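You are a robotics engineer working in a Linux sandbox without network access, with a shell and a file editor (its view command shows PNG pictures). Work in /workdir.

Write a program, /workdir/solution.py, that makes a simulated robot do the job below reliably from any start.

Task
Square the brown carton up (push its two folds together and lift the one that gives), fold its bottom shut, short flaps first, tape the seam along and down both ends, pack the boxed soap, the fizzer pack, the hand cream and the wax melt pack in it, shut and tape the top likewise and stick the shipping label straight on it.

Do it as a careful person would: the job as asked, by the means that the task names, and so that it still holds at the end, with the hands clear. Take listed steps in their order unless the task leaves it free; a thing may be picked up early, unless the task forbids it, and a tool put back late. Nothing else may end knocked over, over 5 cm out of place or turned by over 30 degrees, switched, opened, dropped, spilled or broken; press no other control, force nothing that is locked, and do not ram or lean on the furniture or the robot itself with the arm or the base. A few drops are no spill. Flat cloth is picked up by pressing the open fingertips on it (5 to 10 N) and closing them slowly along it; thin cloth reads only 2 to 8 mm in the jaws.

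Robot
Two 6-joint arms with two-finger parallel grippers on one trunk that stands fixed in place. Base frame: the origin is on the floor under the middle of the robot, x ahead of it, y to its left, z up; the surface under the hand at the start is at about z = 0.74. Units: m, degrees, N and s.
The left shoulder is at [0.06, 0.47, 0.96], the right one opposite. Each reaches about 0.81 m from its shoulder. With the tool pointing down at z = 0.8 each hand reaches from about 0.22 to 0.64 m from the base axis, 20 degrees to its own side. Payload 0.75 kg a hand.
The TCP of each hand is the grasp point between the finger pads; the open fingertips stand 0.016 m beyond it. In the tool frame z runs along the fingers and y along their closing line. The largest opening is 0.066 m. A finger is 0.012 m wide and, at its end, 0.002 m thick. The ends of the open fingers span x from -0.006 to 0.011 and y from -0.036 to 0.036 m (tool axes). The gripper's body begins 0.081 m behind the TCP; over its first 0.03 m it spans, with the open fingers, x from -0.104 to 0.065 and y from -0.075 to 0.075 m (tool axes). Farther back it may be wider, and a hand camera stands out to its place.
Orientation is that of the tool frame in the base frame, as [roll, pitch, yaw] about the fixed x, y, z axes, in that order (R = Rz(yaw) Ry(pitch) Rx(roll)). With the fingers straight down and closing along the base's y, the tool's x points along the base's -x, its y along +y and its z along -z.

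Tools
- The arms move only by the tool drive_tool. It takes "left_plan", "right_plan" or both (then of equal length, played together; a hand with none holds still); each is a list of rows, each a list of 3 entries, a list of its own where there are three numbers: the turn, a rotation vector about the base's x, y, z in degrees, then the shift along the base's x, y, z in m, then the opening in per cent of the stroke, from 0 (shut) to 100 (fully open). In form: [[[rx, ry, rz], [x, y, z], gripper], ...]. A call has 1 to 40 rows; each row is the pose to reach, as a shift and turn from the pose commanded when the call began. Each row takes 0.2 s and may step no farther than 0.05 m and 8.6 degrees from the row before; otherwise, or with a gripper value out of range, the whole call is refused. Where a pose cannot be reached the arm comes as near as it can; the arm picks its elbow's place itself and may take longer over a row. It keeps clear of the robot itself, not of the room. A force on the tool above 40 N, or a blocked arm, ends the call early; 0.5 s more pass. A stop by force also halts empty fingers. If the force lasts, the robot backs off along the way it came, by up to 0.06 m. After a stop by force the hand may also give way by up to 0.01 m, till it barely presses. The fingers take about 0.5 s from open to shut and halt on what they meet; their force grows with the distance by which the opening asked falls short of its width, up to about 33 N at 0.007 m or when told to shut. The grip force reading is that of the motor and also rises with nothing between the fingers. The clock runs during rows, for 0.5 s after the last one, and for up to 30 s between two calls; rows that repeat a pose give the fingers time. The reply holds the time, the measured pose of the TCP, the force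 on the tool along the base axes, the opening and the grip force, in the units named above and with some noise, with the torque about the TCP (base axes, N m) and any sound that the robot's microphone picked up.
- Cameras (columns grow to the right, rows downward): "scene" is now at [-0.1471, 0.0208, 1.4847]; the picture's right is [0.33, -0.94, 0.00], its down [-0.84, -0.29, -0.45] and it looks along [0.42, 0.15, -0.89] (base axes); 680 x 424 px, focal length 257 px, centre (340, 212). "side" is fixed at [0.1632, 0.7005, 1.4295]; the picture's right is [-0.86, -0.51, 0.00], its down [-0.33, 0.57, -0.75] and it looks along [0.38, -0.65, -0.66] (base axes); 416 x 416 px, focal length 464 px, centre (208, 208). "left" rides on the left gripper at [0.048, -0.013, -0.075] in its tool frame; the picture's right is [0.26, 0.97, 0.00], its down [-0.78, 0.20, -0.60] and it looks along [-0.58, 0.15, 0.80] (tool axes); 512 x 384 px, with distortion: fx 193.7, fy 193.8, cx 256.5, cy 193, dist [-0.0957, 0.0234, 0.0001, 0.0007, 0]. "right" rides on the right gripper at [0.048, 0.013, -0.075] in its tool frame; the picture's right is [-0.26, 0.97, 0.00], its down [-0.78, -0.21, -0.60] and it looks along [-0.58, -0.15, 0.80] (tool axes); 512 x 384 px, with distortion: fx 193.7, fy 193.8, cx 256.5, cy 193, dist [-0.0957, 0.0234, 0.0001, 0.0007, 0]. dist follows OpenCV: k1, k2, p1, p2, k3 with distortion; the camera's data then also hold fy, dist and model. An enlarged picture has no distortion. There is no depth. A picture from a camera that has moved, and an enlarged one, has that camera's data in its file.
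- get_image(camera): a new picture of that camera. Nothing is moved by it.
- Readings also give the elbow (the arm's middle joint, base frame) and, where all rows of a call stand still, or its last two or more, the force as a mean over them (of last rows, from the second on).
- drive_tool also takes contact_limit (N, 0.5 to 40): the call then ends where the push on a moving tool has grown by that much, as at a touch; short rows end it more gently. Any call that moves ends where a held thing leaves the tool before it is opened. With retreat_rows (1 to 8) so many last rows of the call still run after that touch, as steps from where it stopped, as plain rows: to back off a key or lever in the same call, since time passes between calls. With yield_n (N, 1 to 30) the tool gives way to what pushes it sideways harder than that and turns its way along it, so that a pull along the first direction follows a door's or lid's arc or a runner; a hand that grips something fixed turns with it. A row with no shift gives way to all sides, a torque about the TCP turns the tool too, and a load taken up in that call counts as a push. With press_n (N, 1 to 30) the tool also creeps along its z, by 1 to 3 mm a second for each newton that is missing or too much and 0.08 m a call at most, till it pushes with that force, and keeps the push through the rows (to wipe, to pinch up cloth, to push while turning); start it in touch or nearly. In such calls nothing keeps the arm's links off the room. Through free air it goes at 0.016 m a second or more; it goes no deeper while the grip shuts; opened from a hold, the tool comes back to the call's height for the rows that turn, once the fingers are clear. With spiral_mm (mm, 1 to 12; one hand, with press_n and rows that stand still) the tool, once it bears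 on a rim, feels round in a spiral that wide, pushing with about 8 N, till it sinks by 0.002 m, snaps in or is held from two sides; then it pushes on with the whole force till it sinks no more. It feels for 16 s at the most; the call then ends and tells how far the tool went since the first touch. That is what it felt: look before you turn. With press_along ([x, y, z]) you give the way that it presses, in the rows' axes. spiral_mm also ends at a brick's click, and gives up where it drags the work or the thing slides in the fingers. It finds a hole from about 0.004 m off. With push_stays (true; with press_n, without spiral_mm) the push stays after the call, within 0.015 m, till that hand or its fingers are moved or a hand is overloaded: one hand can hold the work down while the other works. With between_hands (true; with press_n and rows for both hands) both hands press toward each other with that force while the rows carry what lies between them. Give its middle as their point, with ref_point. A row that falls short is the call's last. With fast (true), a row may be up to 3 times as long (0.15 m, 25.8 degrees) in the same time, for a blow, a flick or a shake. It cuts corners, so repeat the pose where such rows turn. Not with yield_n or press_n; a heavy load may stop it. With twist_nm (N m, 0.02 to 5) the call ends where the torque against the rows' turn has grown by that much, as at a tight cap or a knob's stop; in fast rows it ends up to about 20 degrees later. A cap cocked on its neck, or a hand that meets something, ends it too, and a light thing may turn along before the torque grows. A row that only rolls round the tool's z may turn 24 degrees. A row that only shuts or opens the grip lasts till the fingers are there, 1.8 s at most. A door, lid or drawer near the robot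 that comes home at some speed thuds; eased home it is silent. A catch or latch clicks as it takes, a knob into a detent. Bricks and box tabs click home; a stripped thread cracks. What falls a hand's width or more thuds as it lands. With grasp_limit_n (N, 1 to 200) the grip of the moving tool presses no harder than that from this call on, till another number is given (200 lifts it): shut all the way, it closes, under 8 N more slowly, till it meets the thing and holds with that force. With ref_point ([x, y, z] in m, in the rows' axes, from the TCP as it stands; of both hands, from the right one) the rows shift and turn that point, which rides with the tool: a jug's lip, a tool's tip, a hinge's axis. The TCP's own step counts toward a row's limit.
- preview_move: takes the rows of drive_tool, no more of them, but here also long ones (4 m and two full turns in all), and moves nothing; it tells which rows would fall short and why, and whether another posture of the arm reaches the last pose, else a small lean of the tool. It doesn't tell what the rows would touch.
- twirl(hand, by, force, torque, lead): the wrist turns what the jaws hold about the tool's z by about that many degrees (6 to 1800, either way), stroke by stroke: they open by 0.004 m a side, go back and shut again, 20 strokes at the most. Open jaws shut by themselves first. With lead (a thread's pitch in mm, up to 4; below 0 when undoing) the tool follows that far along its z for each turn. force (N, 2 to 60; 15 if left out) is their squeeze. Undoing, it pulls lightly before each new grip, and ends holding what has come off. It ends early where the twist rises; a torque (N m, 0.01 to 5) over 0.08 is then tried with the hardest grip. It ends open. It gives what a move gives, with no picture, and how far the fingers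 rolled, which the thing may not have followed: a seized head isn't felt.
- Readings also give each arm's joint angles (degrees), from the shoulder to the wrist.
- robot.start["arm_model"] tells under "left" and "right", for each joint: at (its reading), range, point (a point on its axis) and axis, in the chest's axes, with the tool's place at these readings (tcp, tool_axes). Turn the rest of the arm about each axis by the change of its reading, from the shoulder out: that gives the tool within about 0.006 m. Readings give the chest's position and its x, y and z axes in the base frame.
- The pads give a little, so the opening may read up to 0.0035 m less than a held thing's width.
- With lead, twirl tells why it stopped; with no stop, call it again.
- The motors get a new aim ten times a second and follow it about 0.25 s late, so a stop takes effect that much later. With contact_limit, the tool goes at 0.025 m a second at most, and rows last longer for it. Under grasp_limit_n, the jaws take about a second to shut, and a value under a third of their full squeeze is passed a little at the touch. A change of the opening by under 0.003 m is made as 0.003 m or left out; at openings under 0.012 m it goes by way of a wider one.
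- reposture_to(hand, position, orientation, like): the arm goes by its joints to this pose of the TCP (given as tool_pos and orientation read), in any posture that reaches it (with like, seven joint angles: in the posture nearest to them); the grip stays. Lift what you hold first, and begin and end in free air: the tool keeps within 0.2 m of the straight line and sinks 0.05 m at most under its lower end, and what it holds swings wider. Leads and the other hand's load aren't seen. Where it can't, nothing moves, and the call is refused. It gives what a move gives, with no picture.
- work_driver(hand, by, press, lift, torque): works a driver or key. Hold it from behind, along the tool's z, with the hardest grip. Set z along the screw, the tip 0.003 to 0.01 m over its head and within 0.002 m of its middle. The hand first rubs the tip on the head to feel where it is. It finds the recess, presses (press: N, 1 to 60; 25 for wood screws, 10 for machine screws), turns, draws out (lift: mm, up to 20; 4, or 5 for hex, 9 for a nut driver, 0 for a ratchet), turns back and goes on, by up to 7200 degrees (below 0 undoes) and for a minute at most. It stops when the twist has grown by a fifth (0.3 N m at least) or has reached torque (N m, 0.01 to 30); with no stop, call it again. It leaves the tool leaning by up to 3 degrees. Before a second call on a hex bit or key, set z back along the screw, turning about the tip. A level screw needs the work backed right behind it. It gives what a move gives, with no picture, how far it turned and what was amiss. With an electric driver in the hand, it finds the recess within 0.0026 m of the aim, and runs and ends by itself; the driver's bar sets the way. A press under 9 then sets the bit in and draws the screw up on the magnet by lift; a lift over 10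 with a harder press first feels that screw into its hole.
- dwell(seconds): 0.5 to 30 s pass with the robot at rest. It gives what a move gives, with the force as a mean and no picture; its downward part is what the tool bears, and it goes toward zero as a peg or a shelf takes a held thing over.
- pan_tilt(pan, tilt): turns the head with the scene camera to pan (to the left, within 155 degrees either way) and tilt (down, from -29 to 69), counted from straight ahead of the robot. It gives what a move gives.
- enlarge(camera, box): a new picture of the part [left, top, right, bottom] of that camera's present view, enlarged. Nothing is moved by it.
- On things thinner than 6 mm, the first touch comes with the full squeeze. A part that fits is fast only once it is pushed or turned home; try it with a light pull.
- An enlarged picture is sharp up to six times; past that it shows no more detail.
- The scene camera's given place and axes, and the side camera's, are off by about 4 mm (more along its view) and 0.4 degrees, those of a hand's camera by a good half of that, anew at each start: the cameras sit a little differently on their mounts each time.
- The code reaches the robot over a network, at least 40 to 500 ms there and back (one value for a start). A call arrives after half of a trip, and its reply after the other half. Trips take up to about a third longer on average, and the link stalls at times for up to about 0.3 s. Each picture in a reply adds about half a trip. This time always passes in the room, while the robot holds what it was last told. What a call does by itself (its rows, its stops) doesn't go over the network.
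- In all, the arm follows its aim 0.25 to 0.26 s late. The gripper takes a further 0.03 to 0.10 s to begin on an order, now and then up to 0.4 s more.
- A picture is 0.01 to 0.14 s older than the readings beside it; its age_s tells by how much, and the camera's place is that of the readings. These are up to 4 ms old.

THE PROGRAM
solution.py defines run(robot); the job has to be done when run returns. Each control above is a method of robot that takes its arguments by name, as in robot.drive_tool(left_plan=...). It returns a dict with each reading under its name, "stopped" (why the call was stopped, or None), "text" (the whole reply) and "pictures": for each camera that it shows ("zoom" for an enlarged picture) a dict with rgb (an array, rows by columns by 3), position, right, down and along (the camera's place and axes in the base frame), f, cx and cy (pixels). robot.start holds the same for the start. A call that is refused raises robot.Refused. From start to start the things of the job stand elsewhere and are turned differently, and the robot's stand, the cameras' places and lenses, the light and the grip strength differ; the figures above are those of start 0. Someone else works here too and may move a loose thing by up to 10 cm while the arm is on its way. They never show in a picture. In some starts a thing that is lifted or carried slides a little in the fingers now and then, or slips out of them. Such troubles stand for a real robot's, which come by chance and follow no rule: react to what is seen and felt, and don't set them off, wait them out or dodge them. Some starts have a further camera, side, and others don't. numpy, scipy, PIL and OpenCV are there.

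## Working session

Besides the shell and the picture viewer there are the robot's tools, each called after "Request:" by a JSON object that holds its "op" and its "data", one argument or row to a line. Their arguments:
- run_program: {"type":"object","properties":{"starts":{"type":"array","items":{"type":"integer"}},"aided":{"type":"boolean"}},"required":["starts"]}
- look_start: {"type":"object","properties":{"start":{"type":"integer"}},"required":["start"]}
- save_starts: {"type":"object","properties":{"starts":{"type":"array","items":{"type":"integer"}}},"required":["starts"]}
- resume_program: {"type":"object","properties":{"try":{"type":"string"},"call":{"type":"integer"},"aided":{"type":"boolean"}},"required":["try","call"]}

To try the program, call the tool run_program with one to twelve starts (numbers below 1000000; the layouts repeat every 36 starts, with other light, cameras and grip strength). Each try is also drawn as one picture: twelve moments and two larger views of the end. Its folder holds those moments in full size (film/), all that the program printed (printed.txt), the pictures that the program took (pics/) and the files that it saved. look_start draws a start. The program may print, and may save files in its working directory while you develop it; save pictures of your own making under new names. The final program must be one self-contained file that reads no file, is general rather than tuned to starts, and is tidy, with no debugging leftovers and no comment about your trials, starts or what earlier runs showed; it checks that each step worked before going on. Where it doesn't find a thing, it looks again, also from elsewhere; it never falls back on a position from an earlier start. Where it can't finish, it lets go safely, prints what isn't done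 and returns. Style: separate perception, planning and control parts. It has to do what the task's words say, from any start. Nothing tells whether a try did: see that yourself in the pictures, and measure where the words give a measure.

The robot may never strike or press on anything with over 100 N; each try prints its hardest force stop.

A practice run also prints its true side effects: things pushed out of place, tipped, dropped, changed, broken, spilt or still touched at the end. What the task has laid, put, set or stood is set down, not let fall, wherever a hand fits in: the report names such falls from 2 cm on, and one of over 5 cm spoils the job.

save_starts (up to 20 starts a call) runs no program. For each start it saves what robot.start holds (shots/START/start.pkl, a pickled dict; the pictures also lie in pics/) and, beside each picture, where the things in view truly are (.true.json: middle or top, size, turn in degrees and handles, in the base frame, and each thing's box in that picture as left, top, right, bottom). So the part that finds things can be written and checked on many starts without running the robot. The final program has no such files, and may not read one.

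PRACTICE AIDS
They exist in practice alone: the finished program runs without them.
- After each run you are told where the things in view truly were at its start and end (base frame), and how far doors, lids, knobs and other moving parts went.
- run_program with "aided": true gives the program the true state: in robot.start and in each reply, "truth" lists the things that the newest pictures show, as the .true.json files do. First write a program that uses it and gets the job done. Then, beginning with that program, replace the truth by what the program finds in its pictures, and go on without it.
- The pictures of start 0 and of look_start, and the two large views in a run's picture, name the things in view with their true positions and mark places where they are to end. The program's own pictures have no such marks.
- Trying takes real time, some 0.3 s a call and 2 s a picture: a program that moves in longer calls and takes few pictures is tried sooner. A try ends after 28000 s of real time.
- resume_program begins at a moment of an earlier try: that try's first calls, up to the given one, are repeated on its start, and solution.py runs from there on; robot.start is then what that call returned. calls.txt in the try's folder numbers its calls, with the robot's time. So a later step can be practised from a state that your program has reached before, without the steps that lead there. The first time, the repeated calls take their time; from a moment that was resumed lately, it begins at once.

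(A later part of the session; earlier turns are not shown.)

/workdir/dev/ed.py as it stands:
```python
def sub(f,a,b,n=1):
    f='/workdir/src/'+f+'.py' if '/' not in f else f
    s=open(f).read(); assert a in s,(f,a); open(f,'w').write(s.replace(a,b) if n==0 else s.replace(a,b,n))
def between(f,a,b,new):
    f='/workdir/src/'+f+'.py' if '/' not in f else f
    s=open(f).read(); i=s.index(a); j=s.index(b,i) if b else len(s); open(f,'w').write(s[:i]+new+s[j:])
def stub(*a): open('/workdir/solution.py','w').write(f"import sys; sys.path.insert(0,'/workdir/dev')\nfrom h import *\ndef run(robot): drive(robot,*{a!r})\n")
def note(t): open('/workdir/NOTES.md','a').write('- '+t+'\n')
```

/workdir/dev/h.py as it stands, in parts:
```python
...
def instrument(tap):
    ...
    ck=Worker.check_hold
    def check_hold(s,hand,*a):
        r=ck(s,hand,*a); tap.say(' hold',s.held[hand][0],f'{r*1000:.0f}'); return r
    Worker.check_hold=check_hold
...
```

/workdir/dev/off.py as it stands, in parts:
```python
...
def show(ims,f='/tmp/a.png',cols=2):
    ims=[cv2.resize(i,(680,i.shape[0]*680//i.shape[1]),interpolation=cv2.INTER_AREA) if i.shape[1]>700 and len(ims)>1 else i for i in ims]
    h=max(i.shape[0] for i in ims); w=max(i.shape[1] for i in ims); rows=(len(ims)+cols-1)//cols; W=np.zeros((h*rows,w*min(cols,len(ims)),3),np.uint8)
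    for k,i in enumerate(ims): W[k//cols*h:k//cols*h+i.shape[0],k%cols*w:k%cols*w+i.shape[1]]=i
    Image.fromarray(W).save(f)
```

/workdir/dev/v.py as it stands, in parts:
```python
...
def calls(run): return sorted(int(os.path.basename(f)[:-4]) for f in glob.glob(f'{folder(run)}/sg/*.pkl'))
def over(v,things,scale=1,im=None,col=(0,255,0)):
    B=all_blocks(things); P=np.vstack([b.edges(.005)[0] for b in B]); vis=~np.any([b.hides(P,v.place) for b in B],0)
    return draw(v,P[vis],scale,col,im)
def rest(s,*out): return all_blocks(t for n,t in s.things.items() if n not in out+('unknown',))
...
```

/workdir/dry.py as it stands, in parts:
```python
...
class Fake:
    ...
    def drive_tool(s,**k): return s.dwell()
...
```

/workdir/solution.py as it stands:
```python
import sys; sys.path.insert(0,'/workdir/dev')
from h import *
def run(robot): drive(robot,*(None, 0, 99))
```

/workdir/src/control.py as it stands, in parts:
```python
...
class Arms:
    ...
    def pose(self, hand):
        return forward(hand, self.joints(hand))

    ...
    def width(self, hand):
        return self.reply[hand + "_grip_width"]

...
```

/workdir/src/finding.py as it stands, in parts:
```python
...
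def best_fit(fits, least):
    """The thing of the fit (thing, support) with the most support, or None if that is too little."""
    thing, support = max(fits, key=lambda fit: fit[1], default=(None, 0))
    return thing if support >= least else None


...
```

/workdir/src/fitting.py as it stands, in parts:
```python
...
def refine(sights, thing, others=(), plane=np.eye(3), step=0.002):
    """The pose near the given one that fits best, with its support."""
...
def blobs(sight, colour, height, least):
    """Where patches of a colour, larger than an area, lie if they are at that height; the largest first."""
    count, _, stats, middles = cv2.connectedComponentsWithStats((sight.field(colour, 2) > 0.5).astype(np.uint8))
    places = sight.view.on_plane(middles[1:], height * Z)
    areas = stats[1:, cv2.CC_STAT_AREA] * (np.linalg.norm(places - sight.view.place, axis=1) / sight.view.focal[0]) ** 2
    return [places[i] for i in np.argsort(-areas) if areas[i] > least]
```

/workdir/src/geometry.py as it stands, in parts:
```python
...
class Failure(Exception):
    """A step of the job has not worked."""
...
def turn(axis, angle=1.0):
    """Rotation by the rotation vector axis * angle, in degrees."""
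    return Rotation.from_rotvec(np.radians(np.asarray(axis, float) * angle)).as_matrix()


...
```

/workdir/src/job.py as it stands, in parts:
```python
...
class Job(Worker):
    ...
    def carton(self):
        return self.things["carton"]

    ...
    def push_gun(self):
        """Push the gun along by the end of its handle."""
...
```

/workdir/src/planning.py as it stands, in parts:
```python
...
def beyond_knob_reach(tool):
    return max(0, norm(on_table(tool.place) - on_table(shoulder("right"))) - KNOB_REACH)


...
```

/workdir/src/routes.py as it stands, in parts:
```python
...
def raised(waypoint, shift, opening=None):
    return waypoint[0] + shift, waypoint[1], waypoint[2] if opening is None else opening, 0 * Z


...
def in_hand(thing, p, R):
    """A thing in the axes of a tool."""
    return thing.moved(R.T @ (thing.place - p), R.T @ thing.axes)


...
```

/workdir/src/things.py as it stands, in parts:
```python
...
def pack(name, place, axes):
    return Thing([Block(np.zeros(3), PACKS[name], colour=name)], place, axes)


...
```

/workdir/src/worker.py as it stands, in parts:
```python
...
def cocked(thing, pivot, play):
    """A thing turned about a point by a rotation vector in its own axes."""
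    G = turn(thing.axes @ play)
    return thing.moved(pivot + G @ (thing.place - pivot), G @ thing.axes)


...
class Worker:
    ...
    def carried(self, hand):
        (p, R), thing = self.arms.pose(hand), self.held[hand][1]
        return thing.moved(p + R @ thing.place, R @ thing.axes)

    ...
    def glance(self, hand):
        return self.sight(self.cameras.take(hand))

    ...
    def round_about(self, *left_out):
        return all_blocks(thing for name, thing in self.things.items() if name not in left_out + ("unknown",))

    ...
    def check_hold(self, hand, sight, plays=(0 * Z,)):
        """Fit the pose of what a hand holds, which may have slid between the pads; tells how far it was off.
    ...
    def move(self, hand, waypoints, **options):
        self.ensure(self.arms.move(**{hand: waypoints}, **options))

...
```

```bash
cd /workdir && dev/p <<'E'
sub('fitting','''def search(sights''','''def refine_freely(sights, thing, others, plane):
    """The same, leaving the plane too."""
    for k in range(1, 7):
        thing, support = refine(sights, thing, others, np.roll(plane, k, 1))
    return thing, support


def search(sights''')
betw('worker','    def check_hold','    # ---- moving','''    def check_hold(self, hand, sight, plays=(0 * Z,), lasting=False):
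        """Fit the pose of what a hand holds, which may have slid between the pads; tells how far it was off.

        plays are rotation vectors, in its own axes, by which it may also be cocked, for the moment or lastingly.
        """
        (name, before), (p, R), others, fits = self.held[hand], self.arms.pose(hand), self.round_about(), []
        pads = R[:, [2, 0, 1]]
        for play in plays:
            thing, support = search([sight], cocked(self.carried(hand), p, play), 0.02, 30, others, pads, 2)
            fits.append(refine_freely([sight], thing, others, pads) if lasting else (cocked(thing, p, -play), support))
        found = best_fit(fits, 0.4)
        if found is None:
            raise Failure(f"the {name} is not seen in the {hand} hand")
        self.held[hand] = name, in_hand(found, p, R)
        return gap(before, self.held[hand][1])

''')
sub('worker','''    def put_back(self, hand):''','''    def set_down(self, hand, waypoint):
        """Lower what a hand holds to a waypoint, and on till it touches."""
        for depth in np.arange(0, 0.031, 0.005):
            self.move(hand, [(waypoint[0] - depth * Z, waypoint[1], None, -5 * Z)], step=0.005, hold=2)
            self.robot.say("set down", depth, self.lag(hand))
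            if self.lag(hand)[2] < 0.002:
                break
        self.move(hand, [(waypoint[0] - (depth + self.lag(hand)[2]) * Z, waypoint[1], None, -Z)], hold=0)

    def put_back(self, hand):''')
sub('job','''        self.check_hold("left", self.glance("left"))
''','''        self.check_hold("left", self.glance("left"), (0 * Z, 9 * X, -9 * X, 9 * Z, -9 * Z), lasting=True)
''')
sub('job','''        self.move("left", way[-1:], step=0.005, hold=2)
        self.robot.say("lag", self.lag("left"))
        self.move("left", [raised(way[-1], 0 * Z, (self.arms.width("left") + 0.013) / STROKE * 100)], hold=3)
''','''        self.set_down("left", way[-1])
        self.move("left", [(None, None, (self.arms.width("left") + 0.013) / STROKE * 100, 0 * Z)], hold=3)
''')
betw('planning','    across = held.axes[:, np.abs','    middle = carton.at(np.array([end','''    across = held.axes[:, np.abs(held.axes[1]).argmax()]
    across, longest = across * np.sign(across[1]), held.axes[:, 0] * np.sign(0.3 * held.axes[2, 0] - held.axes[0, 0])
    flat = np.column_stack([along, np.cross(Z, along), Z]) @ np.column_stack([longest, across, np.cross(longest, across)]).T
    cock = np.degrees(np.arcsin(flat[2, 1] * np.sign(flat[:, 1] @ aside)))
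''')
sub('planning','R = turn(np.cross(aside, Z), lean) @','R = turn(np.cross(aside, Z), lean - cock) @')
sub('job','''        if beyond_knob_reach(self.things["gun"]) > 0.004:
            self.push_gun()
''','''        for _ in range(3):
            if beyond_knob_reach(self.things["gun"]) > 0.004:
                self.push_gun()
''')
note('- packs sit cocked (twist up to 8deg): check_hold(lasting) refines in 6 dof; set_down lowers till touch')
E
grep -n "def between\|def sub" -A6 dev/ed.py | head -30; dev/l 086_start9 100 200
```

```text
1:def sub(f,a,b,n=1):
2-    f='/workdir/src/'+f+'.py' if '/' not in f else f
3-    s=open(f).read(); assert a in s,(f,a); open(f,'w').write(s.replace(a,b) if n==0 else s.replace(a,b,n))
4:def between(f,a,b,new):
5-    f='/workdir/src/'+f+'.py' if '/' not in f else f
6-    s=open(f).read(); i=s.index(a); j=s.index(b,i) if b else len(s); open(f,'w').write(s[:i]+new+s[j:])
7-def stub(*a): open('/workdir/solution.py','w').write(f"import sys; sys.path.insert(0,'/workdir/dev')\nfrom h import *\ndef run(robot): drive(robot,*{a!r})\n")
8-def note(t): open('/workdir/NOTES.md','a').write('- '+t+'\n')
[101] seek carton (0.347,0.097,0.818 y80.1) sh85 fl[0, 0, 0, 0] | true [0.343, 0.091, 0.742] y-99.0 t0 lew=90 riw=90
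[101] == 2 stand it bottom up
[104] seek wax melt pack (0.744,0.263,0.761 y82.5) | true [0.739 0.263 0.761] y-98.0 t0
[104] track wax melt pack 185 (0.744,0.263,0.761 y82.5) | true [0.739 0.263 0.761] y-98.0 t0
[104] plan stand the carton up 10 (0.363,0.045,0.866 y45.0) sh90 fl[0, 0, 0, 0]
[106] track carton 5 (0.349,0.094,0.818 y81.1) sh85 fl[0, 0, 0, 0] | true [0.343, 0.091, 0.742] y-99.0 t0 lew=90 riw=90
[109] pinch 0.0029
[111] pinch 0.0024
[114] seek carton (0.370,0.036,0.866 y45.6) sh91 fl[0, 0, 0, 0] | true [0.31, 0.093, 0.866] y-134.0 t90 babf=-1 lew=88 riw=88
[114] == 3 fold the bottom shut
[117] track carton 0 (0.370,0.036,0.866 y45.6) sh91 fl[0, 0, 0, 0] | true [0.31, 0.093, 0.866] y-134.0 t90 babf=-1 lew=88 riw=88
[126] seek carton (0.368,0.039,0.866 y45.7) sh90 fl[91, 87, 0, 0] | true [0.311, 0.095, 0.866] y-134.0 t90 babf=-1 lebf=90 lew=88 ribf=88 riw=88
[129] track carton 1 (0.368,0.039,0.866 y45.9) sh90 fl[91, 87, 0, 0] | true [0.311, 0.095, 0.866] y-134.0 t90 babf=-1 frtf=1 lebf=90 lew=88 ribf=88 ri
[134] lag [([ 0.002, -0.001, 0.002]), ([-0.006, 0.004, -0.001])]
[135] lag [([ 0.002, -0. , -0.002]), ([-0.01 , 0.007, -0.003])]
[138] seek carton (0.372,0.038,0.866 y44.4) sh90 fl[90, 90, 56, 67] | true [0.313, 0.094, 0.866] y-135.0 t90 babf=53 batf=1 frbf=53 frtf=1 lebf=90 lew
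[138] == 4 tape the bottom
[141] track gun 0 (0.714,-0.039,0.769 y-84.6) | true 
[141] plan take the tape gun 13 
[141] plan push the tape gun -2 
[145] track gun 0 (0.714,-0.039,0.769 y-84.6) | true [ 0.707 -0.038 0.769] y-85.0 t0
[148] track gun 18 (0.719,-0.080,0.769 y-81.6) | true [ 0.712 -0.08 0.769] y-82.0 t0
[149] plan drag the tape gun -14 
[149] TROUBLE Traceback (most recent call last):
[157] track gun 0 (0.719,-0.080,0.769 y-81.6) | true 
[157] plan take the tape gun 13 
[157] plan push the tape gun 2 
[159] track gun 0 (0.719,-0.080,0.769 y-81.6) | true [ 0.712 -0.08 0.769] y-82.0 t0
[162] track gun 21 (0.726,-0.120,0.769 y-76.7) | true [ 0.719 -0.12 0.769] y-77.0 t0
[163] plan drag the tape gun -1 
[166] track gun 1 (0.726,-0.120,0.769 y-76.9) | true [ 0.719 -0.12 0.769] y-77.0 t0
[177] seek gun (0.602,0.008,0.769 y-9.6) | true 
[177] track gun 148 (0.602,0.008,0.769 y-9.6) | true 
[177] plan take the tape gun -12 
[177] TROUBLE Traceback (most recent call last):
[185] track gun 2 (0.603,0.008,0.769 y-10.2) | true 
[185] plan take the tape gun -12 
[185] TROUBLE Traceback (most recent call last):
[193] track gun 1 (0.603,0.008,0.769 y-10.1) | true 
[193] plan take the tape gun -12 
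[193] TROUBLE Traceback (most recent call last):
[199] FAILED
```

```bash
cd /workdir && dev/l 086_start9 40 56 | grep -E "seek" ; dev/p <<'E'
stub(None,0,99)
E
```

```text
[46] seek carton (0.436,0.156,0.746 y100.9) sh2 fl[0, 0, 0, 0] | true [0.416, 0.23, 0.742] y-79.0 t0
[47] seek gun (0.714,-0.039,0.769 y-84.6) | true 
[48] seek label (0.424,-0.165,0.815 y7.1) | true [ 0.42 -0.164 0.815] y-83.0 t0
[49] seek boxed soap (0.680,0.380,0.763 y81.8) | true [0.674 0.38 0.763] y-98.0 t0
[50] seek fizzer pack (0.666,0.277,0.767 y82.2) | true [0.66 0.277 0.767] y-98.0 t0
[51] seek hand cream (0.762,0.367,0.764 y81.9) | true [0.755 0.367 0.764] y-98.0 t0
[52] seek wax melt pack (0.732,0.257,0.761 y-12.1) | true [0.739 0.263 0.761] y-98.0 t0
```

```bash
cd /workdir && dev/p <<'E'
import time
s=sg('086_start9',52); name='wax melt pack'
for keep in (1,2,3):
    t0=time.time()
    for spot in blobs(s, name, TABLE + BOARD / 2 + 0.7 * .026, 0.0005)[:3]:
        f=search([s], pack(name, np.r_[spot[:2], TABLE+BOARD + .013], np.eye(3)), 0.016, 90, rest(s), keep=keep); print(keep,spot,fmt(f[0]),f[1],time.time()-t0)
show([over(s.view,[f[0]])])
E
```

```text
1 [0.7447 0.2635 0.7622] (0.744,0.263,0.761 y83.1) 0.9517196084661822 0.1098928451538086
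2 [0.7447 0.2635 0.7622] (0.744,0.263,0.761 y-97.2) 0.9536763720447506 0.08571195602416992
3 [0.7447 0.2635 0.7622] (0.744,0.263,0.761 y-97.2) 0.9536763720447506 0.11267304420471191
```

View /tmp/a.png

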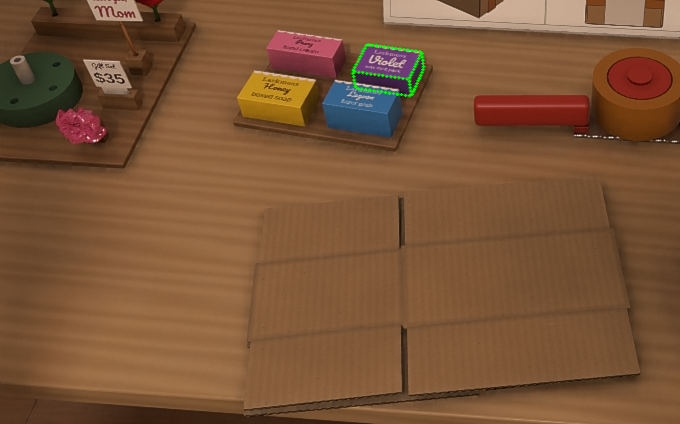

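```bash
cd /workdir && dev/p <<'E'
sub('finding','axes), 0.016, 90, others, keep=1))','axes), 0.016, 90, others))')
E
cat > dev/s <<'E'
#!/bin/bash
# s RUN : troubles and low margins of all starts of a run
for d in /workdir/runs/$1*; do echo "## $(basename $d) $(grep -c . $d/calls.txt) calls"; grep -E -A${A:-0} "TROUBLE|FAILED|stopped|Failure|plan .* -[0-9]|track [a-z ]+ ([2-9][0-9]|[0-9]{3}) |hold [a-z ]+ ([2-9][0-9]|[0-9]{3})|thud" $d/dev.log | grep -v -E "TROUBLE|raise" | sed -E 's/ +/ /g' | cut -c1-${W:-130}; done
E
chmod +x dev/s
```

```text
(no output)
```

Request:
{"op": "run_program", "data": {
  "starts": [9,0,3,5],
  "aided": true
}}

```text
start 9: the program ran to its end; ended at 1158 s after 373 calls; force stops 0; side effects: order soap is still touched; order soap does not stay where it was left; picture: runs/087_start9/film.png
truly, at the start (base frame, m): brown carton middle [0.416, 0.23, 0.742], turned -79.0 degrees; boxed soap middle [0.674, 0.38, 0.763], turned -98.0 degrees; brown carton inside top [0.372, 0.222, 0.818], turned -79.0 degrees; fizzer pack middle [0.66, 0.277, 0.767], turned -98.0 degrees; hand cream middle [0.755, 0.367, 0.764], turned -98.0 degrees; wax melt pack middle [0.739, 0.263, 0.761], turned -98.0 degrees; shipping label middle [0.42, -0.164, 0.815], turned -83.0 degrees; brown carton back bottom flap middle [0.356, 0.067, 0.751], turned to 0.0 degrees (shut 90.0, open 0.0); brown carton back wall middle [0.444, 0.083, 0.751], turned to 178.0 degrees (shut 90.0, open 0.0); brown carton front bottom flap middle [0.328, 0.214, 0.742], turned to 0.0 degrees (shut 90.0, open 0.0); brown carton left bottom flap middle [0.326, 0.249, 0.748], turned to 0.0 degrees (shut 90.0, open 0.0); label feeder middle [0.446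, -0.161, 0.777], turned -83.0 degrees; brown carton back top flap middle [0.531, 0.1, 0.751], turned to 0.0 degrees (shut 90.0, open 0.0); brown carton left wall middle [0.409, 0.265, 0.748], turned to 2.0 degrees (shut 90.0, open 0.0); brown carton left top flap middle [0.492, 0.281, 0.748], turned to 0.0 degrees (shut 90.0, open 0.0); brown carton front top flap middle [0.503, 0.247, 0.742], turned to 0.0 degrees (shut 90.0, open 0.0)
truly, at the end (base frame, m): brown carton middle [0.426, -0.029, 0.792], turned -128.0 degrees; boxed soap middle [0.368, -0.013, 0.975], turned 52.0 degrees; brown carton inside top [0.366, 0.019, 0.748], turned -128.0 degrees; fizzer pack middle [0.66, 0.277, 0.767], turned -98.0 degrees; hand cream middle [0.755, 0.367, 0.764], turned -98.0 degrees; wax melt pack middle [0.739, 0.263, 0.761], turned -98.0 degrees; shipping label middle [0.42, -0.164, 0.815], turned -83.0 degrees; brown carton right top flap middle [0.298, -0.066, 0.877], turned to -0.6 degrees (shut 90.0, open 0.0); brown carton front top flap middle [0.452, -0.05, 0.86], turned to -63.4 degrees (shut 90.0, open 0.0); brown carton left top flap middle [0.437, 0.109, 0.877], turned to -0.1 degrees (shut 90.0, open 0.0); brown carton back top flap middle [0.283, 0.093, 0.861], turned to -62.6 degrees (shut 90.0, open 0.0); brown carton back wall middle [0.309, 0.072, 0.792], turned to 87.6 degrees (shut 90.0, open 0.0); brown carton right wall middle [0.298, -0.066, 0.792], turned to 92.4 degrees (shut 90.0, open 0.0); brown carton left wall middle [0.437, 0.109, 0.792], turned to 92.4 degrees (shut 90.0, open 0.0); brown carton front bottom flap middle [0.396, -0.005, 0.742], turned to 90.2 degrees (shut 90.0, open 0.0); brown carton right bottom flap middle [0.323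, -0.037, 0.746], turned to 89.9 degrees (shut 90.0, open 0.0)
truly, parts that move: brown carton back bottom flap turns from 90 (shut) to 0 (open) degrees: 0 at the start, -7.9 to 90.3 on the way, 90.2 at the end; brown carton back wall turns from 90 (shut) to 0 (open) degrees: 178 at the start, 45 to 178 on the way, 87.6 at the end; brown carton front bottom flap turns from 90 (shut) to 0 (open) degrees: 0 at the start, 0 to 90.3 on the way, 90.2 at the end; brown carton left bottom flap turns from 90 (shut) to 0 (open) degrees: 0 at the start, 0 to 147.2 on the way, 89.9 at the end; brown carton back top flap turns from 90 (shut) to 0 (open) degrees: 0 at the start, -108.9 to 3.3 on the way, -62.6 at the end; brown carton left wall turns from 90 (shut) to 0 (open) degrees: 2 at the start, 2 to 135 on the way, 92.4 at the end; brown carton left top flap turns from 90 (shut) to 0 (open) degrees: 0 at the start, -0.1 to 0 on the way, -0.1 at the end; brown carton front top flap turns from 90 (shut) to 0 (open) degrees: 0 at the start, -109.7 to 1.9 on the way, -63.4 at the end
Trying to tape the bottom: a move ended early: stopped in row 6 (right hand): the held thing left the tool; the commanded pose is now the measured one.
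Trying to tape the bottom: a move ended early: stopped in row 8 (left hand): the held thing left the tool; the commanded pose is now the measured one.
Trying to tape the bottom: a move ended early: stopped in row 6 (left hand): the held thing left the tool; the commanded pose is now the measured one.
CRASH Traceback (most recent call last):
  File "/workdir/dev/h.py", line 92, in drive
    try: ok=job.carry_out(name,step)
            ~~~~~~~~~~~~~^^^^^^^^^^^
  File "/workdir/src/job.py", line 43, in carry_out
    step()
    ~~~~^^
  File "/workdir/src/job.py", line 409, in pack_all
    self.place_pack(name)
    ~~~~~~~~~~~~~~~^^^^^^
  File "/workdir/src/job.py", line 438, in place_pack
    self.check_hold("left", self.glance("left"), (0 * Z, 9 * X, -9 * X, 9 * Z, -9 * Z), lasting=True)
    ~~~~~~~~~~~~~~~^^^^^^^^^^^^^^^^^^^^^^^^^^^^^^^^^^^^^^^^^^^^^^^^^^^^^^^^^^^^^^^^^^^^^^^^^^^^^^^^^^
TypeError: instrument.<locals>.check_hold() got an unexpected keyword argument 'lasting'

FAILED 8 pack the four things call 373

start 0: the program ran to its end; ended at 772 s after 257 calls; force stops 0; side effects: order soap is still touched; picture: runs/087_start0/film.png
truly, at the start (base frame, m): brown carton middle [0.364, 0.083, 0.742], turned -95.0 degrees; boxed soap middle [0.486, 0.356, 0.763], turned -94.0 degrees; brown carton inside top [0.319, 0.087, 0.818], turned -95.0 degrees; fizzer pack middle [0.479, 0.253, 0.767], turned -94.0 degrees; hand cream middle [0.568, 0.349, 0.764], turned -94.0 degrees; wax melt pack middle [0.559, 0.244, 0.761], turned -94.0 degrees; shipping label middle [0.32, -0.256, 0.815], turned -100.0 degrees; brown carton back wall middle [0.352, -0.066, 0.751], turned to 178.0 degrees (shut 90.0, open 0.0); brown carton back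 bottom flap middle [0.263, -0.059, 0.751], turned to 0.0 degrees (shut 90.0, open 0.0); brown carton back top flap middle [0.44, -0.073, 0.751], turned to 0.0 degrees (shut 90.0, open 0.0); label feeder middle [0.345, -0.26, 0.777], turned -100.0 degrees; brown carton front bottom flap middle [0.275, 0.09, 0.742], turned to 0.0 degrees (shut 90.0, open 0.0); brown carton left wall middle [0.366, 0.118, 0.748], turned to 2.0 degrees (shut 90.0, open 0.0); brown carton front top flap middle [0.452, 0.076, 0.742], turned to 0.0 degrees (shut 90.0, open 0.0); brown carton left bottom flap middle [0.282, 0.125, 0.748], turned to 0.0 degrees (shut 90.0, open 0.0); brown carton left top flap middle [0.451, 0.112, 0.748], turned to 0.0 degrees (shut 90.0, open 0.0)
truly, at the end (base frame, m): brown carton middle [0.394, -0.002, 0.792], turned -131.0 degrees; boxed soap middle [0.331, 0.018, 0.971], turned 48.0 degrees; brown carton inside top [0.336, 0.048, 0.748], turned -131.0 degrees; fizzer pack middle [0.481, 0.266, 0.767], turned -98.0 degrees; hand cream middle [0.57, 0.354, 0.764], turned -96.0 degrees; wax melt pack middle [0.558, 0.249, 0.761], turned -96.0 degrees; shipping label middle [0.32, -0.256, 0.815], turned -100.0 degrees; brown carton right top flap middle [0.265, -0.034, 0.877], turned to -0.0 degrees (shut 90.0, open 0.0); brown carton front top flap middle [0.419, -0.024, 0.861], turned to -61.6 degrees (shut 90.0, open 0.0); brown carton left top flap middle [0.411, 0.134, 0.877], turned to 1.2 degrees (shut 90.0, open 0.0); brown carton back top flap middle [0.258, 0.124, 0.865], turned to -55.8 degrees (shut 90.0, open 0.0); brown carton back wall middle [0.282, 0.103, 0.792], turned to 87.6 degrees (shut 90.0, open 0.0); brown carton right wall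 middle [0.265, -0.034, 0.792], turned to 92.4 degrees (shut 90.0, open 0.0); brown carton left wall middle [0.411, 0.135, 0.792], turned to 92.4 degrees (shut 90.0, open 0.0); brown carton front bottom flap middle [0.365, 0.023, 0.742], turned to 90.2 degrees (shut 90.0, open 0.0); brown carton right bottom flap middle [0.291, -0.006, 0.746], turned to 89.9 degrees (shut 90.0, open 0.0)
truly, parts that move: brown carton back wall turns from 90 (shut) to 0 (open) degrees: 178 at the start, 45 to 178 on the way, 87.6 at the end; brown carton back bottom flap turns from 90 (shut) to 0 (open) degrees: 0 at the start, -6.9 to 90.3 on the way, 90.2 at the end; brown carton back top flap turns from 90 (shut) to 0 (open) degrees: 0 at the start, -97.4 to 2 on the way, -55.8 at the end; brown carton front bottom flap turns from 90 (shut) to 0 (open) degrees: 0 at the start, -0.1 to 90.3 on the way, 90.2 at the end; brown carton left wall turns from 90 (shut) to 0 (open) degrees: 2 at the start, 2 to 135 on the way, 92.4 at the end; brown carton front top flap turns from 90 (shut) to 0 (open) degrees: 0 at the start, -107.6 to 3.5 on the way, -61.6 at the end; brown carton left bottom flap turns from 90 (shut) to 0 (open) degrees: 0 at the start, 0 to 148.1 on the way, 89.9 at the end; brown carton left top flap turns from 90 (shut) to 0 (open) degrees: 0 at the start, -0.1 to 1.3 on the way, 1.2 at the end
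CRASH Traceback (most recent call last):
  File "/workdir/dev/h.py", line 92, in drive
    try: ok=job.carry_out(name,step)
            ~~~~~~~~~~~~~^^^^^^^^^^^
  File "/workdir/src/job.py", line 43, in carry_out
    step()
    ~~~~^^
  File "/workdir/src/job.py", line 409, in pack_all
    self.place_pack(name)
    ~~~~~~~~~~~~~~~^^^^^^
  File "/workdir/src/job.py", line 438, in place_pack
    self.check_hold("left", self.glance("left"), (0 * Z, 9 * X, -9 * X, 9 * Z, -9 * Z), lasting=True)
    ~~~~~~~~~~~~~~~^^^^^^^^^^^^^^^^^^^^^^^^^^^^^^^^^^^^^^^^^^^^^^^^^^^^^^^^^^^^^^^^^^^^^^^^^^^^^^^^^^
TypeError: instrument.<locals>.check_hold() got an unexpected keyword argument 'lasting'

FAILED 8 pack the four things call 257

start 3: the program ran to its end; ended at 854 s after 252 calls; force stops 0; side effects: order melts is still touched; picture: runs/087_start3/film.png
truly, at the start (base frame, m): brown carton middle [0.353, 0.015, 0.742], turned -90.0 degrees; boxed soap middle [0.638, 0.198, 0.763], turned 77.0 degrees; brown carton inside top [0.308, 0.015, 0.818], turned -90.0 degrees; fizzer pack middle [0.66, 0.299, 0.767], turned 77.0 degrees; hand cream middle [0.558, 0.217, 0.764], turned 77.0 degrees; wax melt pack middle [0.583, 0.319, 0.761], turned 77.0 degrees; shipping label middle [0.333, -0.325, 0.815], turned -90.0 degrees; brown carton front bottom flap middle [0.264, 0.015, 0.742], turned to 0.0 degrees (shut 90.0, open 0.0); brown carton back bottom flap middle [0.264, -0.135, 0.751], turned to 0.0 degrees (shut 90.0, open 0.0); brown carton left bottom flap middle [0.268, 0.05, 0.748], turned to 0.0 degrees (shut 90.0, open 0.0); brown carton back wall middle [0.353, -0.135, 0.751], turned to 178.0 degrees (shut 90.0, open 0.0); brown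 carton left wall middle [0.353, 0.05, 0.748], turned to 2.0 degrees (shut 90.0, open 0.0); brown carton right bottom flap middle [0.268, -0.17, 0.744], turned to -0.0 degrees (shut 90.0, open 0.0); brown carton front top flap middle [0.442, 0.015, 0.742], turned to 0.0 degrees (shut 90.0, open 0.0); brown carton back top flap middle [0.442, -0.135, 0.751], turned to 0.0 degrees (shut 90.0, open 0.0); brown carton left top flap middle [0.438, 0.05, 0.748], turned to 0.0 degrees (shut 90.0, open 0.0)
truly, at the end (base frame, m): brown carton middle [0.392, 0.009, 0.792], turned -131.0 degrees; boxed soap middle [0.638, 0.198, 0.763], turned 77.0 degrees; brown carton inside top [0.334, 0.059, 0.748], turned -131.0 degrees; fizzer pack middle [0.66, 0.299, 0.767], turned 77.0 degrees; hand cream middle [0.558, 0.217, 0.764], turned 77.0 degrees; wax melt pack middle [0.353, 0.099, 0.973], turned 46.0 degrees; shipping label middle [0.333, -0.325, 0.815], turned -90.0 degrees; brown carton left top flap middle [0.41, 0.146, 0.877], turned to 0.0 degrees (shut 90.0, open 0.0); brown carton back top flap middle [0.257, 0.135, 0.864], turned to -56.0 degrees (shut 90.0, open 0.0); brown carton right top flap middle [0.263, -0.023, 0.877], turned to -0.0 degrees (shut 90.0, open 0.0); brown carton front top flap middle [0.418, -0.014, 0.86], turned to -63.8 degrees (shut 90.0, open 0.0); brown carton back wall middle [0.281, 0.114, 0.792], turned to 87.6 degrees (shut 90.0, open 0.0); brown carton left wall middle [0.41, 0.146, 0.792], turned to 92.4 degrees (shut 90.0, open 0.0); brown carton right wall middle [0.263, -0.023, 0.792], turned to 92.4 degrees (shut 90.0, open 0.0); brown carton left bottom flap middle [0.383, 0.118, 0.746], turned to 89.9 degrees (shut 90.0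, open 0.0); brown carton back bottom flap middle [0.309, 0.089, 0.742], turned to 90.2 degrees (shut 90.0, open 0.0)
truly, parts that move: brown carton front bottom flap turns from 90 (shut) to 0 (open) degrees: 0 at the start, 0 to 90.4 on the way, 90.2 at the end; brown carton back bottom flap turns from 90 (shut) to 0 (open) degrees: 0 at the start, -6.1 to 90.4 on the way, 90.2 at the end; brown carton left bottom flap turns from 90 (shut) to 0 (open) degrees: 0 at the start, 0 to 149.3 on the way, 89.9 at the end; brown carton back wall turns from 90 (shut) to 0 (open) degrees: 178 at the start, 45 to 178 on the way, 87.6 at the end; brown carton left wall turns from 90 (shut) to 0 (open) degrees: 2 at the start, 2 to 135 on the way, 92.4 at the end; brown carton right bottom flap turns from 90 (shut) to 0 (open) degrees: -0 at the start, -0 to 145.7 on the way, 89.9 at the end; brown carton front top flap turns from 90 (shut) to 0 (open) degrees: 0 at the start, -110.7 to 2.7 on the way, -63.8 at the end; brown carton back top flap turns from 90 (shut) to 0 (open) degrees: 0 at the start, -97.5 to 2.2 on the way, -56 at the end
CRASH Traceback (most recent call last):
  File "/workdir/dev/h.py", line 92, in drive
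    try: ok=job.carry_out(name,step)
            ~~~~~~~~~~~~~^^^^^^^^^^^
  File "/workdir/src/job.py", line 43, in carry_out
    step()
    ~~~~^^
  File "/workdir/src/job.py", line 409, in pack_all
    self.place_pack(name)
    ~~~~~~~~~~~~~~~^^^^^^
  File "/workdir/src/job.py", line 438, in place_pack
    self.check_hold("left", self.glance("left"), (0 * Z, 9 * X, -9 * X, 9 * Z, -9 * Z), lasting=True)
    ~~~~~~~~~~~~~~~^^^^^^^^^^^^^^^^^^^^^^^^^^^^^^^^^^^^^^^^^^^^^^^^^^^^^^^^^^^^^^^^^^^^^^^^^^^^^^^^^^
TypeError: instrument.<locals>.check_hold() got an unexpected keyword argument 'lasting'

FAILED 8 pack the four things call 252

start 5: the program ran to its end; ended at 759 s after 261 calls; force stops 0; side effects: order cream is still touched; picture: runs/087_start5/film.png
truly, at the start (base frame, m): brown carton middle [0.353, 0.015, 0.742], turned -90.0 degrees; boxed soap middle [0.474, 0.202, 0.763], turned 9.0 degrees; brown carton inside top [0.308, 0.015, 0.818], turned -90.0 degrees; fizzer pack middle [0.576, 0.218, 0.767], turned 9.0 degrees; hand cream middle [0.463, 0.283, 0.764], turned 9.0 degrees; wax melt pack middle [0.567, 0.297, 0.761], turned 9.0 degrees; shipping label middle [0.333, -0.325, 0.815], turned -90.0 degrees; order board middle [0.519, 0.249, 0.744], turned 9.0 degrees; pink rosette middle [0.487, 0.424, 0.786], turned -90.0 degrees; hat box price card middle [0.562, 0.42, 0.783], turned -90.0 degrees; greeting card pick middle [0.628, 0.422, 0.805], turned -90.0 degrees; brown carton back bottom flap middle [0.264, -0.135, 0.751], turned to 0.0 degrees (shut 90.0, open 0.0); brown carton back wall middle [0.353, -0.135, 0.751], turned to 178.0 degrees (shut 90.0, open 0.0); brown carton left top flap middle [0.438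, 0.05, 0.748], turned to 0.0 degrees (shut 90.0, open 0.0); brown carton front bottom flap middle [0.264, 0.015, 0.742], turned to 0.0 degrees (shut 90.0, open 0.0); brown carton left bottom flap middle [0.268, 0.05, 0.748], turned to 0.0 degrees (shut 90.0, open 0.0)
truly, at the end (base frame, m): brown carton middle [0.396, 0.007, 0.792], turned -130.0 degrees; boxed soap middle [0.478, 0.213, 0.763], turned 0.0 degrees; brown carton inside top [0.337, 0.056, 0.748], turned -130.0 degrees; fizzer pack middle [0.576, 0.218, 0.767], turned 9.0 degrees; hand cream middle [0.37, 0.062, 0.968], turned -129.0 degrees; wax melt pack middle [0.567, 0.297, 0.761], turned 9.0 degrees; shipping label middle [0.333, -0.325, 0.815], turned -90.0 degrees; brown carton left top flap middle [0.41, 0.144, 0.877], turned to 1.2 degrees (shut 90.0, open 0.0); brown carton front top flap middle [0.422, -0.014, 0.861], turned to -62.3 degrees (shut 90.0, open 0.0); brown carton right top flap middle [0.268, -0.027, 0.877], turned to -0.0 degrees (shut 90.0, open 0.0); brown carton back top flap middle [0.258, 0.13, 0.865], turned to -55.7 degrees (shut 90.0, open 0.0); brown carton back wall middle [0.282, 0.11, 0.792], turned to 87.6 degrees (shut 90.0, open 0.0); brown carton left wall middle [0.411, 0.145, 0.792], turned to 92.4 degrees (shut 90.0, open 0.0); brown carton right wall middle [0.268, -0.027, 0.792], turned to 92.4 degrees (shut 90.0, open 0.0); brown carton front bottom flap middle [0.367, 0.032, 0.742], turned to 90.2 degrees (shut 90.0, open 0.0); brown carton left bottom flap middle [0.385, 0.116, 0.746], turned to 89.9 degrees (shut 90.0, open 0.0)
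truly, parts that move: brown carton back bottom flap turns from 90 (shut) to 0 (open) degrees: 0 at the start, -7.9 to 90.3 on the way, 90.2 at the end; brown carton back wall turns from 90 (shut) to 0 (open) degrees: 178 at the start, 45 to 178 on the way, 87.6 at the end; brown carton left top flap turns from 90 (shut) to 0 (open) degrees: 0 at the start, 0 to 1.3 on the way, 1.2 at the end; brown carton front bottom flap turns from 90 (shut) to 0 (open) degrees: 0 at the start, 0 to 90.3 on the way, 90.2 at the end; brown carton left bottom flap turns from 90 (shut) to 0 (open) degrees: 0 at the start, 0 to 148.1 on the way, 89.9 at the end; brown carton left wall turns from 90 (shut) to 0 (open) degrees: 2 at the start, 2 to 135 on the way, 92.4 at the end; brown carton front top flap turns from 90 (shut) to 0 (open) degrees: 0 at the start, -109 to 2 on the way, -62.3 at the end; brown carton back top flap turns from 90 (shut) to 0 (open) degrees: 0 at the start, -97.3 to 1.6 on the way, -55.7 at the end
CRASH Traceback (most recent call last):
  File "/workdir/dev/h.py", line 92, in drive
    try: ok=job.carry_out(name,step)
            ~~~~~~~~~~~~~^^^^^^^^^^^
  File "/workdir/src/job.py", line 43, in carry_out
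    step()
    ~~~~^^
  File "/workdir/src/job.py", line 409, in pack_all
    self.place_pack(name)
    ~~~~~~~~~~~~~~~^^^^^^
  File "/workdir/src/job.py", line 438, in place_pack
    self.check_hold("left", self.glance("left"), (0 * Z, 9 * X, -9 * X, 9 * Z, -9 * Z), lasting=True)
    ~~~~~~~~~~~~~~~^^^^^^^^^^^^^^^^^^^^^^^^^^^^^^^^^^^^^^^^^^^^^^^^^^^^^^^^^^^^^^^^^^^^^^^^^^^^^^^^^^
TypeError: instrument.<locals>.check_hold() got an unexpected keyword argument 'lasting'

FAILED 8 pack the four things call 261
```

```bash
cd /workdir && sed -i 's/def check_hold(s,hand,\*a):/def check_hold(s,hand,*a,**k):/; s/r=ck(s,hand,\*a);/r=ck(s,hand,*a,**k);/' dev/h.py && dev/s 087 && grep -H "SAVED s8" runs/087*/dev.log
```

```text
## 087_start0 257 calls
[98] track fizzer pack 21 (0.472,0.266,0.767 y82.2) | true [0.481 0.266 0.767] y-98.0 t0
--
[257] FAILED
## 087_start3 252 calls
[252] FAILED
## 087_start5 261 calls
[99] track boxed soap 29 (0.474,0.214,0.763 y0.4) | true [0.478 0.213 0.763] y0.0 t0
--
[261] FAILED
## 087_start9 373 calls
[137] plan push the tape gun -2 
--
[144] track gun 20 (0.719,-0.080,0.769 y-80.6) | true [ 0.713 -0.08 0.769] y-82.0 t0
--
[150] plan push the tape gun -7 
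--
[157] plan drag the tape gun -1 
--
[165] drive_tool ['stopped in row 6 (right hand): the held thing left the tool; the commanded pose is now the measured one']
--
geometry.Failure: a move ended early: stopped in row 6 (right hand): the held thing left the tool; the commanded pose is now the m
--
[175] track gun 195 (0.610,-0.036,0.769 y-81.3) | true 
--
[187] drive_tool ['stopped in row 8 (left hand): the held thing left the tool; the commanded pose is now the measured one']
--
geometry.Failure: a move ended early: stopped in row 8 (left hand): the held thing left the tool; the commanded pose is now the me
--
[196] track gun 48 (0.588,-0.002,0.769 y-69.4) | true 
--
[226] drive_tool ['stopped in row 6 (left hand): the held thing left the tool; the commanded pose is now the measured one']
--
geometry.Failure: a move ended early: stopped in row 6 (left hand): the held thing left the tool; the commanded pose is now the me
--
[239] track gun 33 (0.575,0.040,0.769 y-66.3) | true [0.572 0.045 0.769] y-67.0 t0
--
[241] plan drag the tape gun -2 
--
[272] hold gun 28
--
[373] FAILED
runs/087_start0/dev.log:[244] SAVED s8
runs/087_start3/dev.log:[241] SAVED s8
runs/087_start5/dev.log:[247] SAVED s8
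runs/087_start9/dev.log:[357] SAVED s8
```

```bash
cd /workdir && W=170 dev/l 087_start9 138 325 | grep -v -E "^\[[0-9]+\] roller"
```

```text
[141] track gun 0 (0.713,-0.038,0.769 y-83.9) | true [ 0.707 -0.038 0.769] y-85.0 t0
[144] track gun 20 (0.719,-0.080,0.769 y-80.6) | true [ 0.713 -0.08 0.769] y-82.0 t0
[144] plan push the tape gun 1 
[147] track gun 0 (0.719,-0.080,0.769 y-80.6) | true [ 0.713 -0.08 0.769] y-82.0 t0
[150] track gun 19 (0.727,-0.120,0.769 y-76.8) | true [ 0.72 -0.121 0.769] y-78.0 t0
[150] plan push the tape gun -7 
[153] track gun 0 (0.727,-0.120,0.769 y-76.8) | true [ 0.72 -0.121 0.769] y-78.0 t0
[156] track gun 19 (0.737,-0.156,0.769 y-71.2) | true [ 0.731 -0.156 0.769] y-72.0 t0
[157] plan drag the tape gun -1 
[161] track gun 0 (0.737,-0.156,0.769 y-71.2) | true [ 0.731 -0.156 0.769] y-72.0 t0
[165] drive_tool ['stopped in row 6 (right hand): the held thing left the tool; the commanded pose is now the measured one']
[165] TROUBLE Traceback (most recent call last):
[175] seek gun (0.610,-0.036,0.769 y-81.3) | true 
[175] track gun 195 (0.610,-0.036,0.769 y-81.3) | true 
[176] track gun 0 (0.610,-0.036,0.769 y-81.3) | true 
[182] track gun 2 (0.609,-0.036,0.769 y-81.0) | true [ 0.605 -0.036 0.769] y-82.0 t0
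[184] gun width 0.0221 tilt 50
[187] drive_tool ['stopped in row 8 (left hand): the held thing left the tool; the commanded pose is now the measured one']
[187] TROUBLE Traceback (most recent call last):
[196] track gun 48 (0.588,-0.002,0.769 y-69.4) | true 
[197] track gun 0 (0.588,-0.002,0.769 y-69.4) | true 
[197] plan take the tape gun 3 
[197] plan drag the tape gun 3 
[203] seek gun (0.588,-0.002,0.769 y-69.6) | true 
[203] track gun 1 (0.588,-0.002,0.769 y-69.6) | true 
[217] seek gun (0.610,0.026,0.769 y-68.4) | true 
[217] track gun 8 (0.610,0.026,0.769 y-68.4) | true 
[221] track gun 3 (0.608,0.025,0.769 y-67.7) | true [0.605 0.026 0.769] y-69.0 t0
[223] gun width 0.0221 tilt 50
[226] drive_tool ['stopped in row 6 (left hand): the held thing left the tool; the commanded pose is now the measured one']
[226] TROUBLE Traceback (most recent call last):
[237] plan look from nearby 50 
[239] seek gun (0.575,0.040,0.769 y-66.3) | true [0.572 0.045 0.769] y-67.0 t0
[239] track gun 33 (0.575,0.040,0.769 y-66.3) | true [0.572 0.045 0.769] y-67.0 t0
[240] track gun 5 (0.576,0.045,0.769 y-66.2) | true [0.572 0.045 0.769] y-67.0 t0
[240] plan take the tape gun 2 
[241] plan drag the tape gun -2 
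[247] plan look from nearby 36 
[249] seek gun (0.577,0.040,0.769 y-66.0) | true [0.572 0.045 0.769] y-67.0 t0
[249] track gun 6 (0.577,0.040,0.769 y-66.0) | true [0.572 0.045 0.769] y-67.0 t0
[260] track gun 3 (0.608,0.032,0.769 y-66.2) | true [0.602 0.029 0.769] y-68.0 t0
[266] track gun 4 (0.606,0.029,0.769 y-66.0) | true [0.602 0.029 0.769] y-68.0 t0
[268] gun width 0.0221 tilt 50
[272] hold gun 28
[272] tcp in gun [-83.26 -26.5 -5.746] swivel 49.95104126565129
[275] track carton 18 (0.362,0.041,0.866 y47.1) sh90 fl[90, 90, 52, 54] | true [0.304, 0.095, 0.866] y-133.0 t90 babf=53 frbf=53 lebf=89 lew=87 ribf=89 riw=87
[277] track carton 0 (0.362,0.041,0.866 y47.1) sh90 fl[90, 90, 52, 54] | true [0.304, 0.095, 0.866] y-133.0 t90 babf=53 frbf=53 lebf=89 lew=87 ribf=89 riw=87
[280] seek carton (0.356,0.041,0.866 y44.3) sh90 fl[90, 90, 90, 90] | true [0.299, 0.098, 0.867] y-136.0 t90 babf=90 batf=1 frbf=90 lebf=90 lew=92 ribf=90
[284] hold gun 4
[284] tcp in gun [-83.553 -26.5 -5.599] swivel 51.15018472303351
[294] track carton 2 (0.354,0.041,0.866 y44.3) sh90 fl[90, 90, 90, 90] | true [0.298, 0.098, 0.866] y-136.0 t90 babf=90 frbf=90 lebf=90 lew=92 ribf=90 riw=92
[300] drive_tool ['heard: snap']
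[308] plan look from nearby 65 
[312] tape [1. 1. 1.]
[312] == 5 lay the carton down
[313] plan lay the carton down 15 (0.346,0.075,0.818 y70.0) sh90 fl[90, 90, 90, 90]
[314] track carton 1 (0.354,0.044,0.866 y44.3) sh90 fl[90, 90, 90, 90] | true [0.297, 0.1, 0.866] y-136.0 t90 babf=90 frbf=90 frtf=2 lebf=90 lew=92 ribf=90
```

```bash
cd /workdir && W=100 dev/t 087_start9 162 166; W=100 dev/t 087_start9 183 189;  W=100 dev/t 087_start9 222 228; W=100 dev/t 087_start9 267 272; sed -n '184,188p' runs/087_start9/calls.txt | cut -c1-250; grep -h -B1 -A0 "gun width" runs/087*/dev.log | grep width; grep -h "tcp in gun" runs/087*/dev.log
```

```text
[162] R p[734.0,-161.1,812.5] lag[-1.3,1.1,-0.6] push[0,0,-4] F[0,0,6] w50 | [0.315, 0.094, 0.866] y
[163] R p[733.1,-158.2,812.4] lag[-0.4,-1.8,-0.5] push[0,0,-3] F[-5,-1,7] w27 | [0.315, 0.094, 0.866
[164] R p[633.9,-38.7,813.7] lag[-1.2,0.4,-1.8] push[-1,1,-3] F[3,1,4] w26 | [0.315, 0.094, 0.866] y
[165] R p[616.3,-17.8,813.5] lag[0.0,0.0,0.0] push[0,0,0] F[-1,-2,1] w0 | [0.315, 0.094, 0.866] y-13
[166] L p[340.2,598.3,1096.9] lag[-0.1,1.2,0.1] push[0,0,0] F[2,1,1] w13 | [0.315, 0.094, 0.866] y-1
[183] L p[571.2,42.8,771.1] lag[-1.9,0.8,-4.1] push[0,0,0] F[-5,4,2] w49 | [0.315, 0.094, 0.866] y-1
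[184] L p[571.3,41.6,771.5] lag[-2.0,2.0,-4.5] push[0,0,0] F[-1,2,2] w22 | [0.315, 0.094, 0.866] y-1
[185] L p[569.0,42.0,804.1] lag[0.3,1.7,-0.7] push[0,0,0] F[10,-4,-8] w22 | [0.315, 0.094, 0.866] y-
[186] L p[567.8,42.2,803.6] lag[1.5,1.4,-0.2] push[0,0,0] F[7,-4,-8] w22 | [0.315, 0.094, 0.866] y-1
[187] L p[567.7,63.0,890.1] lag[0.0,0.0,0.0] push[0,0,0] F[-1,0,0] w0 | [0.315, 0.094, 0.866] y-138.
[188] L p[566.1,63.9,882.1] lag[1.7,-0.9,8.0] push[0,0,0] F[-3,1,1] w13 | [0.315, 0.094, 0.866] y-13
[189] R p[341.1,-601.4,1095.4] lag[-0.0,0.0,0.0] push[0,0,0] F[0,-1,1] w13 | [0.315, 0.094, 0.866] y
[222] L p[552.6,94.1,766.4] lag[-1.6,-0.5,0.6] push[0,0,0] F[-4,3,2] w49 | [0.315, 0.094, 0.866] y-1
[223] L p[552.6,93.1,765.8] lag[-1.5,0.5,1.2] push[0,0,0] F[-1,3,2] w22 | [0.315, 0.094, 0.866] y-13
[224] L p[552.0,91.4,802.3] lag[-0.9,2.2,1.0] push[0,0,0] F[6,-4,-8] w22 | [0.315, 0.094, 0.866] y-1
[225] L p[551.5,91.1,802.7] lag[-0.5,2.5,0.6] push[0,0,0] F[5,-3,-6] w22 | [0.315, 0.094, 0.866] y-1
[226] L p[548.3,103.3,863.1] lag[0.0,0.0,0.0] push[0,0,0] F[1,0,0] w0 | [0.315, 0.094, 0.866] y-138.
[227] L p[546.1,104.3,855.8] lag[2.1,-1.0,7.2] push[0,0,0] F[2,-1,1] w13 | [0.315, 0.094, 0.866] y-1
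[228] R p[342.6,-601.8,1095.5] lag[-0.3,0.1,-0.0] push[0,0,0] F[0,1,1] w49 | [0.315, 0.094, 0.866] y
[267] L p[546.7,97.3,764.8] lag[0.2,-1.3,2.2] push[0,0,0] F[-3,2,3] w50 | [0.304, 0.095, 0.866] y-13
[268] L p[547.6,96.3,765.2] lag[-0.7,-0.2,1.8] push[0,0,0] F[-3,3,3] w22 | [0.304, 0.095, 0.866] y-1
[269] L p[546.4,95.4,800.4] lag[0.5,0.6,2.9] push[0,0,0] F[6,-3,-9] w22 | [0.304, 0.095, 0.866] y-13
[270] L p[546.1,95.3,800.8] lag[0.8,0.7,2.6] push[0,0,0] F[4,-3,-8] w22 | [0.304, 0.095, 0.866] y-13
[271] L p[530.3,131.4,926.2] lag[0.3,1.2,0.8] push[0,0,0] F[6,-2,-7] w22 | [0.304, 0.095, 0.866] y-1
184 516.9 s drive_tool
185 520.3 s drive_tool
186 521.9 s drive_tool
187 524.6 s drive_tool
188 526.4 s drive_tool
[160] gun width 0.022 tilt 30
[156] gun width 0.0219 tilt 45
[162] gun width 0.0218 tilt 45
[184] gun width 0.0221 tilt 50
[223] gun width 0.0221 tilt 50
[268] gun width 0.0221 tilt 50
[164] tcp in gun [-87.074 -26.5    -2.357] swivel 55.24740571613369
[172] tcp in gun [-86.891 -26.5    -3.407] swivel 55.278936417346245
[160] tcp in gun [-83.542 -26.5    -4.586] swivel 52.32249807765044
[170] tcp in gun [-84.241 -26.5    -4.871] swivel 52.261786974448974
[166] tcp in gun [-85.911 -26.5    -1.412] swivel 54.72078499241488
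[174] tcp in gun [-87.053 -26.5    -2.372] swivel 54.657723589989764
[272] tcp in gun [-83.26  -26.5    -5.746] swivel 49.95104126565129
[284] tcp in gun [-83.553 -26.5    -5.599] swivel 51.15018472303351
```

```bash
cd /workdir && cat > solution.py <<'E'
import numpy as np
def run(robot):
    for i in range(13):
        r=robot.drive_tool(left_plan=[[[0,0,0],[-0.0005,0.003,0.01],0]])
        g=robot.get_image(camera="left")
        t=[x for x in g['truth'] if 'gun' in x['name']]
        print(r['clock'],r['left_tool_pos'],r['left_grip_width'],r['left_grip_force'],r['left_force'],r['stopped'],[(x['centre'],x['tilt']) for x in t])
        if r['stopped']: break
E
```

```text
(no output)
```

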